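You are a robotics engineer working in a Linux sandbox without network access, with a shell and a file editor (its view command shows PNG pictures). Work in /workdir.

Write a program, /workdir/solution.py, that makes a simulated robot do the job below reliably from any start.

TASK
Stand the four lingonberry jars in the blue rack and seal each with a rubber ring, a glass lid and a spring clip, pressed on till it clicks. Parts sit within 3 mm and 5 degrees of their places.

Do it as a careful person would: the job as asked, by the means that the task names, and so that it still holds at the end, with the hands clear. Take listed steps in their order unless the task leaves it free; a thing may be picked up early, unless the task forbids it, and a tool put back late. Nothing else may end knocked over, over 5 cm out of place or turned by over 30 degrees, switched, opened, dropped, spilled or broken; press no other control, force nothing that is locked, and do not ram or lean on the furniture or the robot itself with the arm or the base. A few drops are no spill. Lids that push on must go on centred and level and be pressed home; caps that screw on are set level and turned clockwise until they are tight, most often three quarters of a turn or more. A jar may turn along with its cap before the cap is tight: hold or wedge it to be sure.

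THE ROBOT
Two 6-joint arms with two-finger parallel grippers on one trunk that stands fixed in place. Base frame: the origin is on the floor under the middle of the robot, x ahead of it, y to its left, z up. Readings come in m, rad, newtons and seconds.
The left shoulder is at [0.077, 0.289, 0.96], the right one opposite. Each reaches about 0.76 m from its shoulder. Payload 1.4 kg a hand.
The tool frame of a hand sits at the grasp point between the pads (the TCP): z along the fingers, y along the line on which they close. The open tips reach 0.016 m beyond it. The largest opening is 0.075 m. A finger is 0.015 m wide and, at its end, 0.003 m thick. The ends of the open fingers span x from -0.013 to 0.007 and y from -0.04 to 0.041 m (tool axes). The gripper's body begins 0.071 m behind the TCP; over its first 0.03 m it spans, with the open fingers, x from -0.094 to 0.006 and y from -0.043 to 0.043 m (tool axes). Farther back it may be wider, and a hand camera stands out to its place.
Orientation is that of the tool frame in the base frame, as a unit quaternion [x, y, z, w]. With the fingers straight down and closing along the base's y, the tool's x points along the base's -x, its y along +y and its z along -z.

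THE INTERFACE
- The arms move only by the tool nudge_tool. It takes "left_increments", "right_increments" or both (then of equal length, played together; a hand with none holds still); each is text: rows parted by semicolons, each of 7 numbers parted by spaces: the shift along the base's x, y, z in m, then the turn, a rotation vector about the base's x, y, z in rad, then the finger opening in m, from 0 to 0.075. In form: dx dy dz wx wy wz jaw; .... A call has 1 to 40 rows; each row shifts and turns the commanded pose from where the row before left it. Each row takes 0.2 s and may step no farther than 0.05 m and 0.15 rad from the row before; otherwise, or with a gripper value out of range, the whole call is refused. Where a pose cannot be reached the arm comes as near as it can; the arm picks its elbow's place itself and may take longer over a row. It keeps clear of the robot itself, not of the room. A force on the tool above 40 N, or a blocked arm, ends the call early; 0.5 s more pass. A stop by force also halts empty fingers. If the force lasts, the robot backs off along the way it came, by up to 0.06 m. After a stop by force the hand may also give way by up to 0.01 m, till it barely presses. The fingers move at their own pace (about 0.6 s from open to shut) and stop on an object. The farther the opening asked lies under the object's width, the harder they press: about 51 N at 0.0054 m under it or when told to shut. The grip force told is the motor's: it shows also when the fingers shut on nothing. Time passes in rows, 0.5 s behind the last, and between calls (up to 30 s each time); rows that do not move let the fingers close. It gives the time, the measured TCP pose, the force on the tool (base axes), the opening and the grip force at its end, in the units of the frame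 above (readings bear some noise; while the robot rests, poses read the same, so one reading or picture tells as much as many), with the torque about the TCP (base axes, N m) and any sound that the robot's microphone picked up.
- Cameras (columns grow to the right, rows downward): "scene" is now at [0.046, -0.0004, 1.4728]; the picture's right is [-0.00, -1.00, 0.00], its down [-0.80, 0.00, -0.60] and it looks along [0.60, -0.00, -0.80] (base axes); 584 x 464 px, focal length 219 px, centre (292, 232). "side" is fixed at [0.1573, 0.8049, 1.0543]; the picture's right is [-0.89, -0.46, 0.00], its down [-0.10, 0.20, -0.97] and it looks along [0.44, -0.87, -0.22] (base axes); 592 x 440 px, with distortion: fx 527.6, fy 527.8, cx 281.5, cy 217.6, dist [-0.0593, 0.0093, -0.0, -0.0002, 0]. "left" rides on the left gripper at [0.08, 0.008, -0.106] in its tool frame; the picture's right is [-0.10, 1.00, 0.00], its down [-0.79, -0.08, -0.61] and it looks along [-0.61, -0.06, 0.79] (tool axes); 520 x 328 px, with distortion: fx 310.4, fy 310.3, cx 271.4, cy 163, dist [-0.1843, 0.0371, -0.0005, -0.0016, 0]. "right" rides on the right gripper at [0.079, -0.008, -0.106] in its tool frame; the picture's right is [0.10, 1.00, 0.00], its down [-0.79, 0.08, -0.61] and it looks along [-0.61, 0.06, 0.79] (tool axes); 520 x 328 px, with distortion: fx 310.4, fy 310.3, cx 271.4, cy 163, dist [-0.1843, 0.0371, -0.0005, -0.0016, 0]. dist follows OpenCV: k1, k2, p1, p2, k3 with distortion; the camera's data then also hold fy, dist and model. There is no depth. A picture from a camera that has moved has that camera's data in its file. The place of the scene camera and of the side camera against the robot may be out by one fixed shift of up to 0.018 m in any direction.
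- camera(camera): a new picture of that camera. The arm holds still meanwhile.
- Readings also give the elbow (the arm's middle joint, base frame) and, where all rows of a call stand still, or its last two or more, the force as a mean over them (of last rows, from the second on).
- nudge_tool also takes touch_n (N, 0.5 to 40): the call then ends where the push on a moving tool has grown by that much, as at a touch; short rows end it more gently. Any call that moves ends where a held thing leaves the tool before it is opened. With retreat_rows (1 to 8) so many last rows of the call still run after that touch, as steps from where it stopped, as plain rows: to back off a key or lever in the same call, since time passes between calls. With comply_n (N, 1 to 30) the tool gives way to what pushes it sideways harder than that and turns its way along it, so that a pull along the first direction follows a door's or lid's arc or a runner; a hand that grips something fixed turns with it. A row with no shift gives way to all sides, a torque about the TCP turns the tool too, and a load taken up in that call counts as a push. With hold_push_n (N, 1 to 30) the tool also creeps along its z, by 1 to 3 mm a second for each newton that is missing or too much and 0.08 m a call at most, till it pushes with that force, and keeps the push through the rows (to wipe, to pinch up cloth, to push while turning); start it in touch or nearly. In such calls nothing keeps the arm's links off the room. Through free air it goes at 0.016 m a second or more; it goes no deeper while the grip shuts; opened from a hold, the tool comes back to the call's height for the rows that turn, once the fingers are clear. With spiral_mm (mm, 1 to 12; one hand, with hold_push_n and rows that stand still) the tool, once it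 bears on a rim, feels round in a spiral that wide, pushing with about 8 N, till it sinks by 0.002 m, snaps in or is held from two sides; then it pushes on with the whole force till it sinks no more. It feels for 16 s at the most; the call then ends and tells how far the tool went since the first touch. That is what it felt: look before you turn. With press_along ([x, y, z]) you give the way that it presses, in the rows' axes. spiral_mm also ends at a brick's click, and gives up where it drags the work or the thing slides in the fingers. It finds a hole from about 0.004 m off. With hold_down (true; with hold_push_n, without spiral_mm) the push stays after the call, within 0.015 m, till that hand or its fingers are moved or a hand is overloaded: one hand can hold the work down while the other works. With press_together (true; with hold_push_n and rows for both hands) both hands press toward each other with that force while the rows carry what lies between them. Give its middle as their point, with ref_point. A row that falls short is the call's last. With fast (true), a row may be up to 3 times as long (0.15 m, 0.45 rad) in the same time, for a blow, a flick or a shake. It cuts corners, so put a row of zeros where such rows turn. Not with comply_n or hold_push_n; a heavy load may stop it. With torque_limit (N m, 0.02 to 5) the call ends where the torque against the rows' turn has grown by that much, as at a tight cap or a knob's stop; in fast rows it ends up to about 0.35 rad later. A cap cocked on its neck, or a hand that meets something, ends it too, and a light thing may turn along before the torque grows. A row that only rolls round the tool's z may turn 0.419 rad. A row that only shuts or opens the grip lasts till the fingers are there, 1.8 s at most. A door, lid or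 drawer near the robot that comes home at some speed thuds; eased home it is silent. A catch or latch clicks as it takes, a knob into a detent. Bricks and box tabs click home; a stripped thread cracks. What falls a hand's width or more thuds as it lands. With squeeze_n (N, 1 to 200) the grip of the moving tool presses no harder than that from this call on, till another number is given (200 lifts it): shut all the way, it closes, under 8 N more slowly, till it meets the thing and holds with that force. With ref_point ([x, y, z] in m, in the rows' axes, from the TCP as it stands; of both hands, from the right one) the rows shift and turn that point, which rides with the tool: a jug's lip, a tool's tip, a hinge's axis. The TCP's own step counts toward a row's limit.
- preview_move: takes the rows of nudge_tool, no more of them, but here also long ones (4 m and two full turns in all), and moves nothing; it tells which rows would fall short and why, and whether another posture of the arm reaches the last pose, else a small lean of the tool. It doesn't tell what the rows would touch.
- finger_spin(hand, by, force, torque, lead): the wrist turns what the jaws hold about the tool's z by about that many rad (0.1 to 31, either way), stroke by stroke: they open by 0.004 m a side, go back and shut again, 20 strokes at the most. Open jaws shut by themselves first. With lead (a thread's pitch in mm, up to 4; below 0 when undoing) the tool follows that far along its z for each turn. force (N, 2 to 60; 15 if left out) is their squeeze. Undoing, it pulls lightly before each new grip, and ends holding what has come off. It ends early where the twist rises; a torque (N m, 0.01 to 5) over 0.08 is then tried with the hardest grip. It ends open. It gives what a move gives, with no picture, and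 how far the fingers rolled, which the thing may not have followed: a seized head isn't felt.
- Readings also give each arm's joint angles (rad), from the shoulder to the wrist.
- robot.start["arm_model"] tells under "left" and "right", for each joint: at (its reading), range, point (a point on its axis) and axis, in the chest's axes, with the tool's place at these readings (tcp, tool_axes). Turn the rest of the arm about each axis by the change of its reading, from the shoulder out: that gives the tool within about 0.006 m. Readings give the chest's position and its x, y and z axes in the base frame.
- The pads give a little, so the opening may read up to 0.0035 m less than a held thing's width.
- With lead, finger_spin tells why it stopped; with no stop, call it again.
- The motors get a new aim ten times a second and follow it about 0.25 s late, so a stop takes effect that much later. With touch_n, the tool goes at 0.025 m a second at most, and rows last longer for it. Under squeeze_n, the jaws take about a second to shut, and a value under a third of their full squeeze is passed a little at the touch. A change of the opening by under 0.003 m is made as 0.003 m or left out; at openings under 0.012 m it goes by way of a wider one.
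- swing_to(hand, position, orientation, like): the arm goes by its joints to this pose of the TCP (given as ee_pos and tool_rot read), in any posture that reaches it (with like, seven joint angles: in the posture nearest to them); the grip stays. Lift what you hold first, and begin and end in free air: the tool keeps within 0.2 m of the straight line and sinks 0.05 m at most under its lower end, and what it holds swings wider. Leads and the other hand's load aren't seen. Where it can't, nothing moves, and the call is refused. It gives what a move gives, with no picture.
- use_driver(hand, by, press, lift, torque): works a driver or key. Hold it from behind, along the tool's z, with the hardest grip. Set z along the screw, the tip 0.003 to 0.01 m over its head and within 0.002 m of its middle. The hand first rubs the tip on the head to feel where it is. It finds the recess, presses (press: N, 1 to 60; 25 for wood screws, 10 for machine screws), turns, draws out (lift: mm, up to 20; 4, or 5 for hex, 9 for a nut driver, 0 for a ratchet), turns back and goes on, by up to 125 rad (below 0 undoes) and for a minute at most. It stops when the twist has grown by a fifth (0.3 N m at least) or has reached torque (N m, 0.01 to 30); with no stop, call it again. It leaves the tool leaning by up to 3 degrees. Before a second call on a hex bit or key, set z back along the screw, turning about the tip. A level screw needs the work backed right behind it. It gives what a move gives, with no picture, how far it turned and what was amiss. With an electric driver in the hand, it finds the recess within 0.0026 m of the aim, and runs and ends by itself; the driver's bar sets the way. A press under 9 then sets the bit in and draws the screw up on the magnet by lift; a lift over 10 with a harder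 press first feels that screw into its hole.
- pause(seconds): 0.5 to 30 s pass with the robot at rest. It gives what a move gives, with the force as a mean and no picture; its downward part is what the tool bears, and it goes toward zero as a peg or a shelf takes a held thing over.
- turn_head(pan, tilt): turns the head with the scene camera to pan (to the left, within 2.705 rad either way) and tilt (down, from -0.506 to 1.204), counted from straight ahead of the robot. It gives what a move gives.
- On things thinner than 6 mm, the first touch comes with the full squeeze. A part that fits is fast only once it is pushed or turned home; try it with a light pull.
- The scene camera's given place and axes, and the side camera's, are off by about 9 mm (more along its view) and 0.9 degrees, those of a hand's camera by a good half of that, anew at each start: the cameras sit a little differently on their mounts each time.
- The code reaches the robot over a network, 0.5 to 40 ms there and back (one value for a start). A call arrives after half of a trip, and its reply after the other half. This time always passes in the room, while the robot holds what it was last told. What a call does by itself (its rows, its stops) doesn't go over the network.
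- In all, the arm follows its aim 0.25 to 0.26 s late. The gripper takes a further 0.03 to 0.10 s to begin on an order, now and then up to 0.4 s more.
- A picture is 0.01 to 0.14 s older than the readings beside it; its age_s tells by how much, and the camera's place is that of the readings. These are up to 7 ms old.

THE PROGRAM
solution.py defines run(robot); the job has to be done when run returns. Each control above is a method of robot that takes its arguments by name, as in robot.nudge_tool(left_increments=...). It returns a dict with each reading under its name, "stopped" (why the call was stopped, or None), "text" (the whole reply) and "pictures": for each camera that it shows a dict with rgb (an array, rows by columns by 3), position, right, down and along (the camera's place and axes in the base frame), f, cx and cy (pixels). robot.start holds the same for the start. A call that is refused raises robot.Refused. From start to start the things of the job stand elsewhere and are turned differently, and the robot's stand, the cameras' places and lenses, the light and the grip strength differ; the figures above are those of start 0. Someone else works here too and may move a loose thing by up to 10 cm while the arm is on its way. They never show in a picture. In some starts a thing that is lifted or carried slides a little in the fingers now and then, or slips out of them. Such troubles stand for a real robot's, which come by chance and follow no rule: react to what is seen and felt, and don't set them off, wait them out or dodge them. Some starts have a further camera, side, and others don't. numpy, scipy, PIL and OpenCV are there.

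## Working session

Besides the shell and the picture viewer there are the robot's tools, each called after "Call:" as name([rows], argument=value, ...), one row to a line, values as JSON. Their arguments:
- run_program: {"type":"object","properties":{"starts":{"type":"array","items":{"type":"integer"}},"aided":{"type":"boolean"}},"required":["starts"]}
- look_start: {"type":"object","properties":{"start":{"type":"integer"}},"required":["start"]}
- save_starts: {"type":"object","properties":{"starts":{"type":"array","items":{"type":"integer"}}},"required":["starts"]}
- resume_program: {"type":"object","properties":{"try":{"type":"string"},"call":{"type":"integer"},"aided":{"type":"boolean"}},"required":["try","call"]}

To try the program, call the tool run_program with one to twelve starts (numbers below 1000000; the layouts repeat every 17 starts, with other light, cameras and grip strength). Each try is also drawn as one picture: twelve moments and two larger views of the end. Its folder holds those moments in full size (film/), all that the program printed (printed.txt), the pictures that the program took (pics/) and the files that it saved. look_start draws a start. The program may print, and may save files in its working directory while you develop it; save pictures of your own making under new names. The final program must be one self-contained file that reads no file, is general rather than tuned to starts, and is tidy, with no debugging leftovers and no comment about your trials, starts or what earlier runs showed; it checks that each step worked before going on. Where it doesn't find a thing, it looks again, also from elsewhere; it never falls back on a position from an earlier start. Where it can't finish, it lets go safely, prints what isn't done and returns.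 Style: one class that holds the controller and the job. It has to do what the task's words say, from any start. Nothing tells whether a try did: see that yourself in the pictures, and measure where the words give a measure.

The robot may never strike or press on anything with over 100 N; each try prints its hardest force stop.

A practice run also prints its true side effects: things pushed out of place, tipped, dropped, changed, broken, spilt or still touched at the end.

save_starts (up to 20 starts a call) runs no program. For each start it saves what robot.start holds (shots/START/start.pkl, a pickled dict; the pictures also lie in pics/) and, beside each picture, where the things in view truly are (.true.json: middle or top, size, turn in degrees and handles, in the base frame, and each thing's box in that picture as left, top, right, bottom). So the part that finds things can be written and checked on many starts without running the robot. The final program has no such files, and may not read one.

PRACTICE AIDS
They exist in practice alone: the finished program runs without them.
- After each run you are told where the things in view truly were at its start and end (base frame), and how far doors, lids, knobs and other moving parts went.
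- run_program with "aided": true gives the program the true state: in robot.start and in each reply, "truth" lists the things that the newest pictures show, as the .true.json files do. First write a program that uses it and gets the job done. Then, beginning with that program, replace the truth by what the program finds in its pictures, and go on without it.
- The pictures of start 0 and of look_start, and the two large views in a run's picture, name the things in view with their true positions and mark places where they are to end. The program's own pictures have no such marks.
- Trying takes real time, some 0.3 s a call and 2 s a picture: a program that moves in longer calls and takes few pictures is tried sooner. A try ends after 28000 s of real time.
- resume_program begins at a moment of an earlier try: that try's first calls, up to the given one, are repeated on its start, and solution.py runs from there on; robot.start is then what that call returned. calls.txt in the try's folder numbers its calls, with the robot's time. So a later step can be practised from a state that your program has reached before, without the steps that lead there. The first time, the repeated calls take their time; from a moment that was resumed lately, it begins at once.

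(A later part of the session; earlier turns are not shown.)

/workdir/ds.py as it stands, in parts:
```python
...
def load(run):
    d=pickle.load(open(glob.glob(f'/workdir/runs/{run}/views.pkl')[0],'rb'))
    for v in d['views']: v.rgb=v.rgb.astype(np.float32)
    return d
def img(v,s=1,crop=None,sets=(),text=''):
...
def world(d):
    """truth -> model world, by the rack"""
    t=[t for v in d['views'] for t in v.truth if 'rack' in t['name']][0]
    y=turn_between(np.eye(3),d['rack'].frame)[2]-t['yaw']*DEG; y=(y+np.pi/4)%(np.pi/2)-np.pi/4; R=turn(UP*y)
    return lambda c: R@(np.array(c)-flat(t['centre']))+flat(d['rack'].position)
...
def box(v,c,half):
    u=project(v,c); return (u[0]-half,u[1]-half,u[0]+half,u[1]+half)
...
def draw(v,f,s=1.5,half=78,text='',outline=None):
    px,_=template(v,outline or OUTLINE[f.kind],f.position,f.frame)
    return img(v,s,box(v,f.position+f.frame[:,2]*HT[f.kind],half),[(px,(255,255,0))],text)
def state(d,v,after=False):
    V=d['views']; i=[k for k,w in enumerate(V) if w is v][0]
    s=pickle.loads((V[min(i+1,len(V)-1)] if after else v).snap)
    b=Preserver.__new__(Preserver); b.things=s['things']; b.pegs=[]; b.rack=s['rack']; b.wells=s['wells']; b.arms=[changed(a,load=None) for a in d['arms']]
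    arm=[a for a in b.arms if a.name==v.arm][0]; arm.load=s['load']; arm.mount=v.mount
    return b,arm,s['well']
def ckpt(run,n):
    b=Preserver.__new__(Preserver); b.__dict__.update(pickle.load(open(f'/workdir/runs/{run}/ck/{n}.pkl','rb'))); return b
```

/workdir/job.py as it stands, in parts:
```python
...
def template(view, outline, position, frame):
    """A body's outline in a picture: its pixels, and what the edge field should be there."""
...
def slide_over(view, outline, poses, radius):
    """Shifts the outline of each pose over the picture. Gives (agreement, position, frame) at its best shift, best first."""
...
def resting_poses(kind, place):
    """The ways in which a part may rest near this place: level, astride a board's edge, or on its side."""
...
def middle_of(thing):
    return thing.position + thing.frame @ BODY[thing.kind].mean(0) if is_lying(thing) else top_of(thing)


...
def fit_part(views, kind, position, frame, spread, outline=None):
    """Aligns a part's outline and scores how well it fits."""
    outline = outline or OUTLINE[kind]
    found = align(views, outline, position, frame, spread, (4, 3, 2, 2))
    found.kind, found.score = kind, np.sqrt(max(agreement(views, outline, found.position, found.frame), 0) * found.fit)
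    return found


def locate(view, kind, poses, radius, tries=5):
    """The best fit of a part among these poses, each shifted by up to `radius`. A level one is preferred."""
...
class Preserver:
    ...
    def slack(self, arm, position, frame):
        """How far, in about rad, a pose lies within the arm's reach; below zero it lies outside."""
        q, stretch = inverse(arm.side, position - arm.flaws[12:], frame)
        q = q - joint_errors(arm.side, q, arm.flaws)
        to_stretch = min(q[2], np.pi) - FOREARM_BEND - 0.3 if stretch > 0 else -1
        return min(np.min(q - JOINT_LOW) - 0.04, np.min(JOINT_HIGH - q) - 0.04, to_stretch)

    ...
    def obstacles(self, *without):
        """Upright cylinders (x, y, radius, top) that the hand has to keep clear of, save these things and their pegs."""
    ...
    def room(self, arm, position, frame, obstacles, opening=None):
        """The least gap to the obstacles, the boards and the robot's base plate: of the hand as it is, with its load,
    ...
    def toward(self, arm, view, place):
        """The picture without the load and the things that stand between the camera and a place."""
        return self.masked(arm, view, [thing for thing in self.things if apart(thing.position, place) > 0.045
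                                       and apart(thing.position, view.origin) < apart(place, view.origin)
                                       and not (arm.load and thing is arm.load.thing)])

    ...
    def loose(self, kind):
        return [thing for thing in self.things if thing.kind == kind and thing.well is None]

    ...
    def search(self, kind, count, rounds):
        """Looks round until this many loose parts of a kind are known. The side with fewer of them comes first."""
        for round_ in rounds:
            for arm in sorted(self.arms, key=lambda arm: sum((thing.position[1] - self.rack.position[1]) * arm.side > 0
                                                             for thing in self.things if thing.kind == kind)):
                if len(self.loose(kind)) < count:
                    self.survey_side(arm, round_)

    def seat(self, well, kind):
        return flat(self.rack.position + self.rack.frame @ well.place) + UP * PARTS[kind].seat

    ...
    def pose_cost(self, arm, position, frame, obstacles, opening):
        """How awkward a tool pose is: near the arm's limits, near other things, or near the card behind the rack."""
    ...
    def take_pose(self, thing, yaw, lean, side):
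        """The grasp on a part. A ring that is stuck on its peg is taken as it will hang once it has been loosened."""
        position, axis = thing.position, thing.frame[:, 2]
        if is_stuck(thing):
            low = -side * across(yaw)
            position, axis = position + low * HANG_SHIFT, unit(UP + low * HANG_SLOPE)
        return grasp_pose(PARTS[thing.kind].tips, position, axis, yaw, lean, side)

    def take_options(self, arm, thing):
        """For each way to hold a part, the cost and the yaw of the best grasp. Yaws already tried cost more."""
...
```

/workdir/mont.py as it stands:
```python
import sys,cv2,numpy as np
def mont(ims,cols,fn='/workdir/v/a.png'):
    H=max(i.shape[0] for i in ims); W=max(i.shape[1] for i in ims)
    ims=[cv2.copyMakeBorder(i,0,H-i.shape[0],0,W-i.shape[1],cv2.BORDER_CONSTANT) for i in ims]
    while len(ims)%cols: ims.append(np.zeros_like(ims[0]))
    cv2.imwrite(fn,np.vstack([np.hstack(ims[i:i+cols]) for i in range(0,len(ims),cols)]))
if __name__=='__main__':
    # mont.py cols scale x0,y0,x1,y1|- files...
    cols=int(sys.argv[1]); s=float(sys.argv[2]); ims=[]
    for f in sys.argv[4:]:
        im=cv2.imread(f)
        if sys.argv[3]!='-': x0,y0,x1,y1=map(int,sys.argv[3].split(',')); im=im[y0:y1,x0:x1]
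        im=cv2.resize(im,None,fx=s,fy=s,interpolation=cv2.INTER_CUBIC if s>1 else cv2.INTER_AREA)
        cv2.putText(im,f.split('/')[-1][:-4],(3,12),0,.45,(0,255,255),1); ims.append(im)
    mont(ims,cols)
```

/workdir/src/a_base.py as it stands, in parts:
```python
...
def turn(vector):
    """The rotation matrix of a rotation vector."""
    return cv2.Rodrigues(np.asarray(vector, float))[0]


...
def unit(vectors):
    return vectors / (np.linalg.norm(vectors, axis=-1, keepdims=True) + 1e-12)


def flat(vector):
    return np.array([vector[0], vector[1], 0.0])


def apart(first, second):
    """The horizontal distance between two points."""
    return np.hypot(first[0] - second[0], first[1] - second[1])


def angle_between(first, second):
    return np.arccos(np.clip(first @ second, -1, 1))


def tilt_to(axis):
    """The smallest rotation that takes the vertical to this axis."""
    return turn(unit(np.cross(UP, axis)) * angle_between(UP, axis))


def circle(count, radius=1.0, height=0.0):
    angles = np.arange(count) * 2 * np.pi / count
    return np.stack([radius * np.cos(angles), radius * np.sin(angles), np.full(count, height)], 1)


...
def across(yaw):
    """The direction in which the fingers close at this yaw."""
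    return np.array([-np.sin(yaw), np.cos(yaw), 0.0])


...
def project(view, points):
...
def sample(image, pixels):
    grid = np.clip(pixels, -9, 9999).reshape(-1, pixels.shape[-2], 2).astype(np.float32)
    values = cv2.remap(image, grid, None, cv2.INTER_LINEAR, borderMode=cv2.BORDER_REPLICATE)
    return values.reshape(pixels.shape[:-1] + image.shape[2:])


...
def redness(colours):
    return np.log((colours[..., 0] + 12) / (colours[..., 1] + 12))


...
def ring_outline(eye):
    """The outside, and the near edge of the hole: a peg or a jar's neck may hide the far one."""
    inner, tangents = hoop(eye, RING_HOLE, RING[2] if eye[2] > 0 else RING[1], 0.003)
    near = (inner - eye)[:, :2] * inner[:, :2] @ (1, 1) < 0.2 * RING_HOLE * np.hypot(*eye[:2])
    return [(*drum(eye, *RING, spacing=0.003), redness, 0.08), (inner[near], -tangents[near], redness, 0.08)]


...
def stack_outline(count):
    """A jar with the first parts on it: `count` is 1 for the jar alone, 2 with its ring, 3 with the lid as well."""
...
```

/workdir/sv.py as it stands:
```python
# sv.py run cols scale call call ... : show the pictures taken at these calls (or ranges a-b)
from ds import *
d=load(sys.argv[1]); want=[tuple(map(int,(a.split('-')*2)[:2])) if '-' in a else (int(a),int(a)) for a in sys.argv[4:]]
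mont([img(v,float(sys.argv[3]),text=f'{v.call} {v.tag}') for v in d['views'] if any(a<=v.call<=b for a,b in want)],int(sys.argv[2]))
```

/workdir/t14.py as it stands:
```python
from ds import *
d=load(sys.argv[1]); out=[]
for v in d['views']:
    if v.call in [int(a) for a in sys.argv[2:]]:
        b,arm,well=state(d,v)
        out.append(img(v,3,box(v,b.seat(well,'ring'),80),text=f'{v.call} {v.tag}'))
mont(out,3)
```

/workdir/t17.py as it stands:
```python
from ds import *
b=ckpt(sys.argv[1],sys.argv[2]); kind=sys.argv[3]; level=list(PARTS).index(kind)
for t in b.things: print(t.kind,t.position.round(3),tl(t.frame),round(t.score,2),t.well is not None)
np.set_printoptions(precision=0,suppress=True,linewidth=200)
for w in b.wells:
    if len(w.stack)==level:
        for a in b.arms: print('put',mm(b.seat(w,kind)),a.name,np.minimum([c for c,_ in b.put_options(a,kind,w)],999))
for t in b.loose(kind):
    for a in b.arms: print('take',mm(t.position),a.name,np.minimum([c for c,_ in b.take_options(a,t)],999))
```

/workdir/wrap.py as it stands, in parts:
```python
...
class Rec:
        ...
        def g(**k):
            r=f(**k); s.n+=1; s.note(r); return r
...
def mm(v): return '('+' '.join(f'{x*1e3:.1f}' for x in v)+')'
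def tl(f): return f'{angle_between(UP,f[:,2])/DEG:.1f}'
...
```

View /workdir/v/a.png

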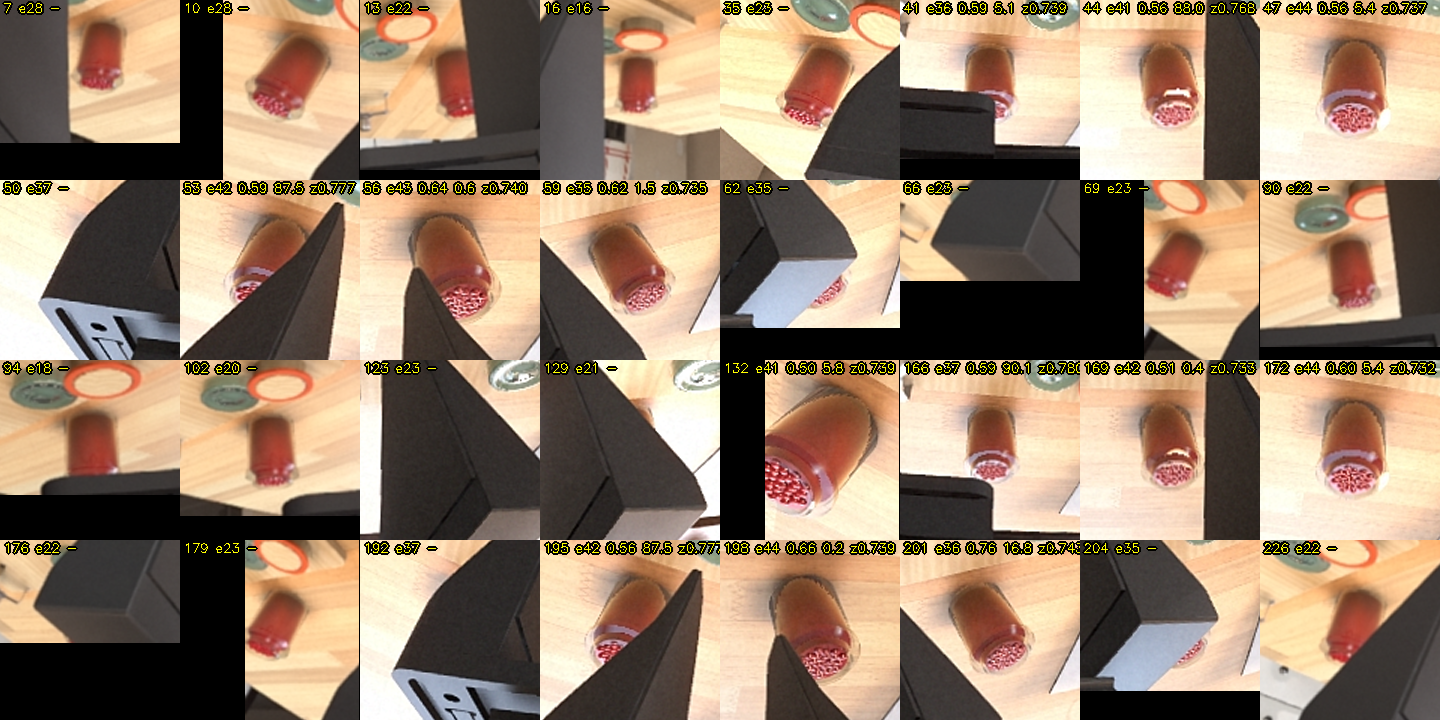

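```bash
cd /workdir && cat > t18.py <<'E'
from ds import *
import re
from multiprocessing import Pool
def one(r):
    d=load(r); W=world(d); out=[]
    log=open(f'runs/{r}/out.txt').read()
    for v in d['views']:
        if v.tag!='take': continue
        m=re.search(rf'\[{v.call} \d+s\]  (?:NOT SEEN|seen).*\(\[(.*)\], (\d+)\)',log)
        if not m: continue
        c=eval(m.group(1)); tilt=int(m.group(2))
        if not any('ring' in t['name'] and 'spring' not in t['name'] and 'rack' not in t['name'] and np.allclose(t['centre'],c) for t in v.truth) or c[2]>.8: continue
        b,arm,_=state(d,v); th=min(b.loose('ring'),key=lambda t:apart(t.position,W(c)))
        w=b.toward(arm,v,th.position)
        f=locate(w,'ring',[(th.position,th.frame)]+resting_poses('ring',middle_of(th)),.02)
        ray=unit(v.origin-f.position); n=f.frame[:,2]; g=fit_part([w],'ring',f.position,tilt_to(2*(n@ray)*ray-n),[.005]*3+[.1]*3)
        wall=redness(sample(v.rgb,project(v,f.position+circle(24,.0255,.0026)@f.frame.T))); hole=redness(sample(v.rgb,project(v,f.position+circle(24,.012,.0026)@f.frame.T)))
        out.append(f'{r} {v.call} true z{c[2]} t{tilt} | z{f.position[2]+.0015:.4f} t{tl(f.frame)} s{f.score:.2f} | flip t{tl(g.frame)} s{g.score:.2f} | view {angle_between(UP,ray)/DEG:.0f} d{np.linalg.norm(v.origin-f.position):.2f} wall {np.percentile(wall,30):.2f} hole {np.median(hole):.2f}')
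    return out
with Pool(2) as p:
    for o in p.map(one,sys.argv[1:]): print('\n'.join(o))
E
python3 t18.py 042_start2 043_start2 043_start7
```

```text
042_start2 245 true z0.767 t0 | z0.7693 t1.3 s0.90 | flip t69.9 s0.88 | view 36 d0.21 wall 0.75 hole 0.08
042_start2 262 true z0.767 t0 | z0.7679 t0.5 s0.95 | flip t70.1 s0.86 | view 37 d0.20 wall 0.73 hole 0.16
042_start2 279 true z0.766 t31 | z0.7665 t31.0 s0.98 | flip t71.8 s0.97 | view 45 d0.20 wall 0.85 hole 0.22
042_start2 316 true z0.768 t0 | z0.7683 t0.6 s0.92 | flip t97.8 s0.79 | view 50 d0.20 wall 0.76 hole 0.16
042_start2 319 true z0.768 t0 | z0.7683 t1.9 s0.85 | flip t63.7 s0.88 | view 32 d0.20 wall 0.73 hole 0.14
042_start2 322 true z0.768 t0 | z0.7671 t1.6 s0.87 | flip t69.2 s0.87 | view 35 d0.20 wall 0.73 hole 0.13
042_start2 327 true z0.766 t31 | z0.7681 t30.6 s0.98 | flip t70.2 s0.95 | view 41 d0.20 wall 0.66 hole 0.11
042_start2 394 true z0.768 t0 | z0.7675 t1.5 s0.90 | flip t54.1 s0.89 | view 27 d0.19 wall 0.73 hole 0.14
042_start2 411 true z0.769 t6 | z0.7691 t5.0 s0.95 | flip t51.4 s0.97 | view 28 d0.20 wall 0.75 hole 0.14
042_start2 426 true z0.766 t32 | z0.7658 t30.0 s0.98 | flip t67.5 s0.95 | view 41 d0.20 wall 0.80 hole 0.16
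042_start2 482 true z0.767 t25 | z0.7676 t25.6 s0.98 | flip t49.5 s0.98 | view 29 d0.20 wall 0.78 hole 0.15
042_start2 501 true z0.767 t31 | z0.7656 t30.0 s0.97 | flip t62.1 s0.90 | view 35 d0.20 wall 0.74 hole 0.16
042_start2 558 true z0.765 t30 | z0.7653 t29.4 s0.96 | flip t109.0 s0.83 | view 42 d0.20 wall 0.67 hole 0.14
042_start2 578 true z0.765 t29 | z0.7643 t29.3 s0.98 | flip t51.7 s0.96 | view 24 d0.20 wall 0.72 hole 0.18
042_start2 634 true z0.765 t29 | z0.7640 t27.8 s0.97 | flip t87.0 s0.95 | view 33 d0.20 wall 0.64 hole 0.16
042_start2 654 true z0.765 t29 | z0.7646 t28.7 s0.99 | flip t48.7 s0.97 | view 21 d0.20 wall 0.75 hole 0.21
042_start2 710 true z0.765 t28 | z0.7641 t27.2 s0.97 | flip t86.2 s0.93 | view 32 d0.20 wall 0.67 hole 0.17
042_start2 729 true z0.765 t29 | z0.7648 t29.1 s0.98 | flip t52.0 s0.98 | view 24 d0.20 wall 0.75 hole 0.19
042_start2 785 true z0.765 t29 | z0.7641 t27.7 s0.97 | flip t98.3 s0.90 | view 37 d0.20 wall 0.63 hole 0.16
042_start2 807 true z0.766 t31 | z0.7651 t30.6 s0.99 | flip t52.1 s0.93 | view 18 d0.20 wall 0.71 hole 0.18
042_start2 863 true z0.765 t29 | z0.7643 t28.6 s0.98 | flip t85.6 s0.92 | view 29 d0.20 wall 0.67 hole 0.17
042_start2 879 true z0.765 t29 | z0.7643 t28.8 s0.98 | flip t55.0 s0.96 | view 27 d0.20 wall 0.74 hole 0.19
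043_start2 189 true z0.767 t0 | z0.7704 t1.5 s0.89 | flip t68.5 s0.80 | view 36 d0.19 wall 0.74 hole 0.08
043_start2 192 true z0.767 t0 | z0.7697 t1.0 s0.88 | flip t71.0 s0.82 | view 37 d0.20 wall 0.73 hole 0.08
043_start2 206 true z0.766 t32 | z0.7678 t30.6 s0.98 | flip t61.5 s0.97 | view 34 d0.20 wall 0.66 hole 0.10
043_start2 231 true z0.767 t0 | z0.7686 t0.3 s0.95 | flip t84.9 s0.77 | view 45 d0.19 wall 0.68 hole 0.16
043_start2 234 true z0.767 t0 | z0.7684 t0.5 s0.95 | flip t72.3 s0.87 | view 37 d0.20 wall 0.74 hole 0.17
043_start2 246 true z0.768 t19 | z0.7681 t18.9 s0.99 | flip t78.8 s0.93 | view 41 d0.20 wall 0.81 hole 0.19
043_start2 283 true z0.767 t0 | z0.7681 t1.9 s0.88 | flip t57.9 s0.90 | view 29 d0.20 wall 0.72 hole 0.14
043_start2 295 true z0.766 t32 | z0.7658 t31.2 s0.98 | flip t55.4 s0.93 | view 34 d0.20 wall 0.78 hole 0.15
043_start2 320 true z0.767 t0 | z0.7695 t39.6 s0.96 | flip t3.0 s0.89 | view 19 d0.20 wall 0.82 hole 0.19
043_start2 325 true z0.767 t0 | z0.7670 t0.6 s0.96 | flip t80.6 s0.84 | view 41 d0.20 wall 0.65 hole 0.15
043_start2 342 true z0.766 t31 | z0.7659 t30.8 s0.80 | flip t112.0 s0.66 | view 41 d0.22 wall 0.71 hole 0.20
043_start2 347 true z0.766 t31 | z0.7644 t30.7 s0.80 | flip t118.3 s0.61 | view 44 d0.21 wall 0.68 hole 0.18
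043_start2 361 true z0.766 t31 | z0.7648 t30.7 s0.81 | flip t118.1 s0.62 | view 44 d0.21 wall 0.67 hole 0.15
043_start7 359 true z0.767 t0 | z0.7664 t45.7 s0.96 | flip t2.4 s0.90 | view 23 d0.21 wall 0.76 hole 0.14
043_start7 362 true z0.767 t0 | z0.7675 t0.6 s0.87 | flip t113.5 s0.75 | view 57 d0.21 wall 0.64 hole 0.11
043_start7 365 true z0.767 t0 | z0.7673 t1.5 s0.93 | flip t45.4 s0.98 | view 23 d0.21 wall 0.76 hole 0.14
043_start7 378 true z0.766 t32 | z0.7656 t31.0 s0.98 | flip t64.2 s0.92 | view 33 d0.21 wall 0.78 hole 0.15
```

```bash
cd /workdir && python3 t17.py 043_start2 344 ring | grep -E "put|take|False"; python3 - <<'E'
from ds import *
b=ckpt('043_start2',344); t=b.loose('ring')[0]; t.missed=False; a=b.arms[1]; print(t.frame[:,2],b.pegs, b.obstacles(t).round(3))
np.set_printoptions(precision=0,suppress=True,linewidth=200)
print(np.array([c for c,_ in b.take_options(a,t)]))
for side in(-1,1):
  for yaw in np.arange(-90,140,15)*DEG:
    bt=1+side*across(yaw)@unit(flat(t.frame[:,2]))
    if bt<.55:
        p,f=b.take_pose(t,yaw,20*DEG,side); print(side,round(yaw/DEG),round(bt,2),'slack',round(b.slack(a,p,f),2),'room',round(b.room(a,p,f,b.obstacles(t),.018),4),'cost',round(b.pose_cost(a,p,f,b.obstacles(t),.018),1))
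E
python3 sv.py 043_start2 2 1 342 361
```

```text
lid [0.466 0.491 0.751] 1.5 0.91 False
lid [0.527 0.405 0.745] 0.8 0.92 False
clip [0.335 0.416 0.747] 11.0 0.65 False
clip [0.449 0.298 0.748] 1.9 0.74 False
clip [ 0.427 -0.208  0.746] 2.0 0.73 False
clip [ 0.344 -0.197  0.741] 11.1 0.69 False
ring [ 0.557 -0.095  0.764] 30.8 0.8 False
lid [ 0.46  -0.298  0.747] 4.7 0.88 False
lid [ 0.605 -0.206  0.739] 15.8 0.81 False
put (364.7 57.3 812.0) left [0. 0. 0. 0. 0. 0. 0. 0. 0. 0. 0. 0. 0. 0. 0. 0. 0. 0. 0. 0. 0. 0.]
put (364.7 57.3 812.0) right [1. 1. 0. 0. 0. 0. 0. 0. 0. 0. 0. 1. 1. 0. 0. 0. 0. 0. 0. 0. 0. 0.]
take (557.3 -94.5 764.4) left [999. 999. 999. 999. 999. 999. 999. 999. 999.   0.   0. 999. 999. 999. 999. 999. 999. 999. 999. 999.   0.   2.]
take (557.3 -94.5 764.4) right [1. 1. 1. 0. 0. 0. 0. 0. 0. 0. 0. 2. 1. 1. 1. 1. 0. 0. 0. 0. 0. 0.]
[0.4058 0.3127 0.8588] [array([ 0.3854, -0.1032,  0.7661]), array([0.5421, 0.2968, 0.7661]), array([0.3707, 0.3021, 0.7659]), array([ 0.55  , -0.0976,  0.766 ])] [[ 0.06   0.3    0.065  1.05 ]
 [ 0.06  -0.3    0.065  1.05 ]
 [ 0.421  0.1    0.11   0.78 ]
 [ 0.385 -0.103  0.024  0.771]
 [ 0.542  0.297  0.024  0.771]
 [ 0.371  0.302  0.024  0.771]
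 [ 0.377  0.154  0.029  0.816]
 [ 0.466  0.491  0.028  0.764]
 [ 0.527  0.405  0.028  0.758]
 [ 0.332  0.42   0.04   0.798]
 [ 0.479  0.144  0.029  0.822]
 [ 0.378  0.156  0.029  0.82 ]
 [ 0.449  0.297  0.037  0.794]
 [ 0.477  0.143  0.029  0.821]
 [ 0.427 -0.207  0.037  0.792]
 [ 0.466  0.043  0.029  0.818]
 [ 0.34  -0.196  0.04   0.792]
 [ 0.464  0.044  0.029  0.821]
 [ 0.46  -0.299  0.028  0.762]
 [ 0.606 -0.205  0.029  0.759]
 [ 0.365  0.057  0.029  0.821]]
[inf inf inf inf inf inf inf inf inf inf inf inf inf inf inf inf inf inf inf inf inf inf]
-1 -90 0.21 slack -1 room 0.0159 cost inf
-1 -75 0.08 slack -1 room -0.0025 cost inf
-1 -60 0.01 slack -1 room 0.0082 cost inf
-1 -45 0.01 slack -1 room 0.0247 cost inf
-1 -30 0.08 slack -1 room 0.0424 cost inf
-1 -15 0.21 slack -1 room 0.0536 cost inf
-1 0 0.39 slack -1 room 0.056 cost inf
1 75 0.39 slack -1 room 0.035 cost inf
1 90 0.21 slack -1 room 0.0419 cost inf
1 105 0.08 slack -1 room 0.0509 cost inf
1 120 0.01 slack -1 room 0.0585 cost inf
1 135 0.01 slack -1 room 0.0641 cost inf
```

View /workdir/v/a.png

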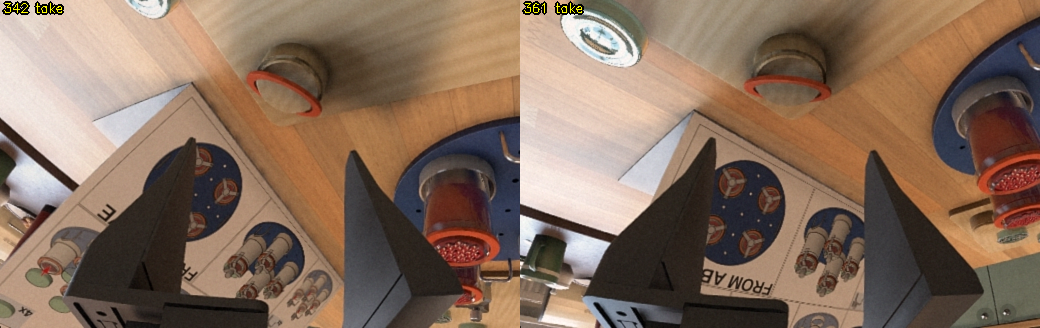

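```bash
cd /workdir && grep -A14 "step 16" runs/043_start7/out.txt | grep load | cut -c1-130; python3 t14.py 043_start7 412 415 424 437 440 454
```

```text
[434 727s]  load (7.6 0.2 52.1) d (-1.7 0.2 2.7) pitch 11.8 roll -0.1 score 0.70/0.36 w 0.0140
[437 733s]  load (7.9 -0.1 53.1) d (0.3 -0.3 1.0) pitch 12.3 roll -0.1 score 0.68/0.46 w 0.0143
[440 737s]  load (7.9 -0.1 53.1) d (1.5 0.2 -1.4) pitch 14.3 roll -0.2 score 0.65/0.61 w 0.0143
[444 747s]  lower True load off seat (0.5 -1.5 1.1)
```

View /workdir/v/a.png

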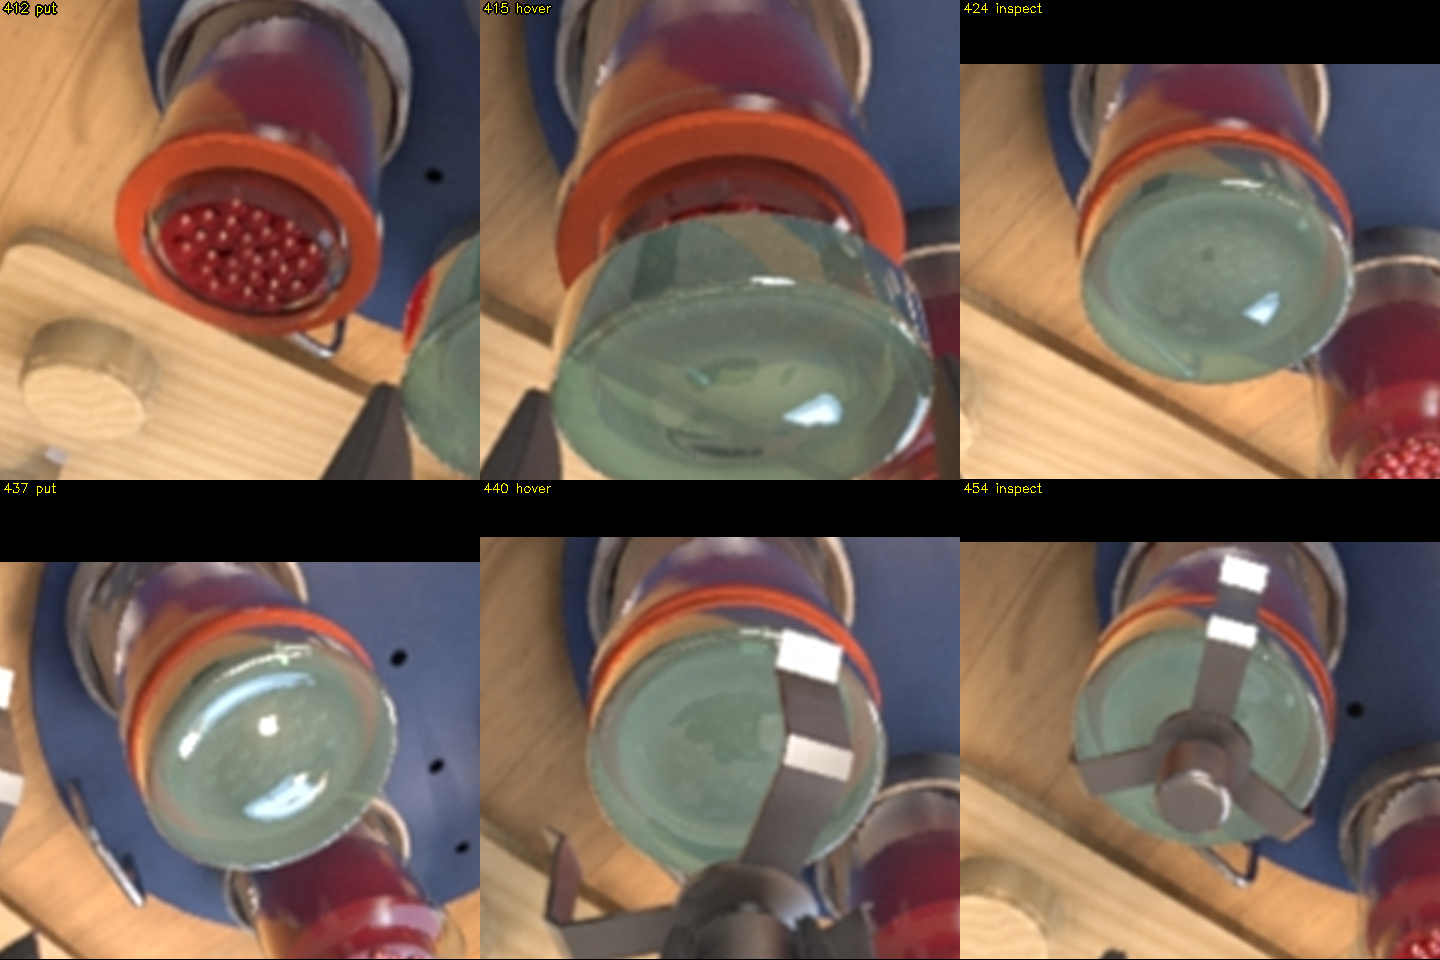

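```bash
cd /workdir && cat > t19.py <<'E'
from ds import *
out=[]
for r,calls in (('043_start7',(424,437,440)),('043_start2',(400,423,447))):
    d=load(r)
    for v in d['views']:
        if v.call in calls:
            b,arm,well=state(d,v); arm.load=None; seat=b.seat(well,'jar'); w=b.toward(arm,v,seat); o=stack_outline(3)
            g=slide_over(w,o,[(seat,np.eye(3))],.02)[0][1]
            for sz in (.005,.0002):
                f=fit_part([w],'jar',g,np.eye(3),[.005,.005,sz,.003,.003,.001],o); print(r,v.call,sz,mm(f.position-seat),round(f.score,2))
            l=fit_part([w],'lid',f.position+UP*.067,np.eye(3),[.005]*3+[.1]*3); print('   lid free',mm(l.position-f.position-UP*.067),tl(l.frame),round(l.score,2))
            px,_=template(v,o,f.position,f.frame); out.append(img(v,3.5,box(v,seat+UP*.065,65),[(px,(255,255,0))],f'{v.call}'))
mont(out,3)
E
python3 t19.py
```

```text
043_start7 424 0.005 (1.0 2.7 3.5) 0.77
043_start7 424 0.0002 (3.8 0.4 0.4) 0.69
   lid free (-0.9 0.3 0.5) 2.2 0.84
043_start7 437 0.005 (-0.1 1.1 6.8) 0.71
043_start7 437 0.0002 (3.1 0.3 0.3) 0.61
   lid free (0.4 -0.6 1.3) 5.9 0.71
043_start7 440 0.005 (0.8 2.7 4.0) 0.74
043_start7 440 0.0002 (1.6 1.5 0.4) 0.66
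   lid free (0.7 -0.4 1.5) 2.5 0.69
043_start2 400 0.005 (3.2 -0.2 -1.2) 0.8
043_start2 400 0.0002 (2.5 -1.0 -0.3) 0.77
   lid free (-2.8 -1.9 2.7) 1.7 0.81
043_start2 423 0.005 (0.7 0.1 3.5) 0.77
043_start2 423 0.0002 (2.1 -0.4 0.4) 0.68
   lid free (-0.5 -0.2 0.8) 6.6 0.8
043_start2 447 0.005 (-0.9 -0.5 2.5) 0.71
043_start2 447 0.0002 (-0.1 -1.1 0.2) 0.68
   lid free (0.2 -0.9 0.6) 3.5 0.74
```

View /workdir/v/a.png

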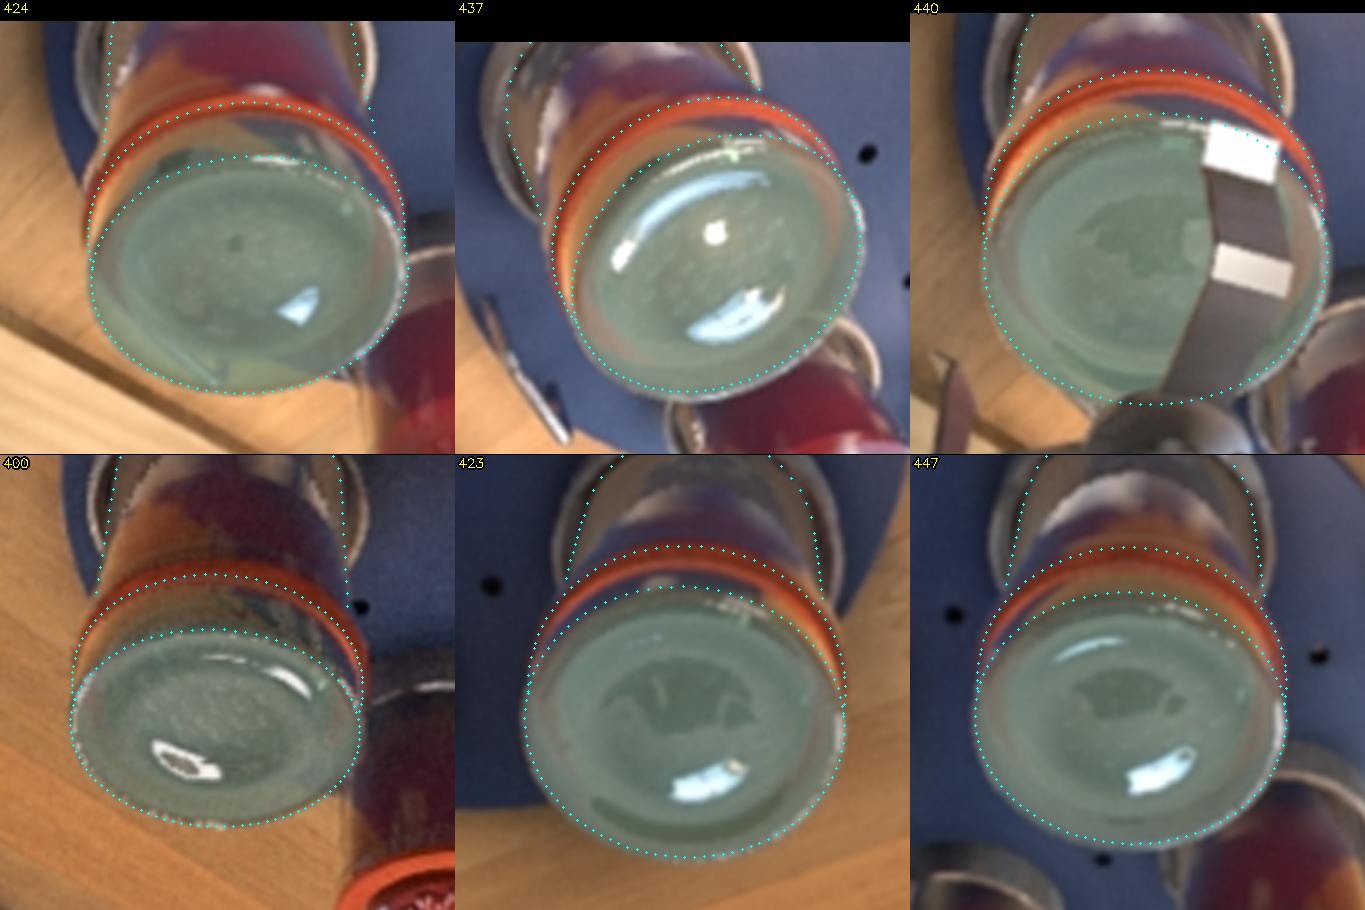

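```bash
cd /workdir && cat > t20.py <<'E'
from ds import *
def orange(c):
    l=np.log(c+12); return l[...,0]-.5*l[...,1]-.5*l[...,2]+.5*l[...,0]-1.2*np.abs(l[...,1]-l[...,2]-.35)
def mk(tone,least): return lambda eye:[(p,t,tone,least) for p,t,_,_ in ring_outline(eye)]
out=[]
for r,calls in (('042_start2',(302,305,313)),('043_start2',(228,268,271,280,316,386,413,435)),('043_start7',(398,412))):
    d=load(r)
    for v in d['views']:
        if v.call in calls:
            b,arm,well=state(d,v); seat=b.seat(well,'ring'); w=b.toward(arm,v,seat); s=f'{r} {v.call}'
            poses=[(seat,np.eye(3))]+[(seat+UP*.005,turn(a*12*DEG)) for a in circle(6)]
            for name,o in (('red',ring_outline),('none',mk(None,.08)),('or',mk(orange,.1))):
                R=slide_over(w,o,poses,.014)[:4]
                f=max([fit_part([w],'ring',p,fr,[.005]*3+[.1]*3,o) for _,p,fr in R],key=lambda f:f.score)
                s+=f' | {name} {mm(f.position-seat)} t{tl(f.frame)} s{f.score:.2f}'
                if name=='none': out.append(draw(v,f,2,55,f'{v.call}'))
            o=stack_outline(2); js=b.seat(well,'jar'); g=slide_over(w,o,[(js,np.eye(3))],.02)[0][1]
            j=fit_part([w],'jar',g,np.eye(3),[.005,.005,.0003,.003,.003,.001],o); print(s,f'| stack {j.score:.2f}')
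mont(out,7)
E
python3 t20.py
```

```text
042_start2 302 | red (3.9 -1.4 5.3) t12.7 s0.86 | none (4.0 -1.5 5.2) t12.7 s0.87 | or (3.9 -1.4 5.3) t12.8 s0.87 | stack 0.51
042_start2 305 | red (4.6 -4.2 7.3) t12.3 s0.85 | none (4.7 -4.3 7.3) t12.9 s0.94 | or (4.7 -4.3 7.3) t12.8 s0.95 | stack 0.49
042_start2 313 | red (2.7 0.3 2.9) t1.1 s0.90 | none (2.8 0.3 3.0) t0.7 s0.96 | or (2.7 0.3 3.1) t0.8 s0.94 | stack 0.84
043_start2 228 | red (1.2 -2.0 1.3) t1.0 s0.89 | none (1.0 -1.9 1.9) t1.4 s0.92 | or (1.1 -2.0 1.8) t0.9 s0.94 | stack 0.78
043_start2 268 | red (2.2 0.2 3.6) t9.2 s0.95 | none (2.3 0.2 3.9) t9.9 s0.94 | or (2.3 0.2 3.7) t9.4 s0.95 | stack 0.64
043_start2 271 | red (2.3 -5.8 5.8) t9.2 s0.88 | none (2.6 -5.7 5.7) t9.8 s0.97 | or (2.4 -5.8 5.8) t9.7 s0.98 | stack 0.70
043_start2 280 | red (1.7 -5.7 1.8) t1.9 s0.90 | none (1.8 -5.6 1.6) t1.7 s0.96 | or (1.8 -5.6 1.6) t1.8 s0.96 | stack 0.88
043_start2 316 | red (-0.8 -3.3 0.7) t0.6 s0.90 | none (-0.5 -3.3 1.0) t1.0 s0.95 | or (-0.5 -3.3 0.8) t0.6 s0.94 | stack 0.80
043_start2 386 | red (0.1 -2.5 0.3) t1.9 s0.87 | none (0.3 -2.1 0.4) t0.7 s0.90 | or (0.1 -2.3 0.6) t1.0 s0.91 | stack 0.76
043_start2 413 | red (0.5 0.2 -0.8) t1.5 s0.87 | none (0.6 -0.1 -0.6) t0.3 s0.93 | or (0.4 0.2 -0.2) t0.3 s0.93 | stack 0.82
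043_start2 435 | red (-1.1 1.1 -0.4) t0.2 s0.93 | none (-1.0 1.0 -0.4) t0.5 s0.96 | or (-1.1 1.1 -0.3) t0.4 s0.97 | stack 0.81
043_start7 398 | red (-0.3 -0.3 0.6) t0.6 s0.89 | none (-0.1 -0.1 0.7) t0.7 s0.89 | or (-0.1 -0.1 0.6) t0.7 s0.91 | stack 0.77
043_start7 412 | red (0.7 2.4 0.6) t0.8 s0.84 | none (0.8 2.4 0.8) t0.5 s0.89 | or (0.7 2.6 1.0) t0.3 s0.90 | stack 0.76
```

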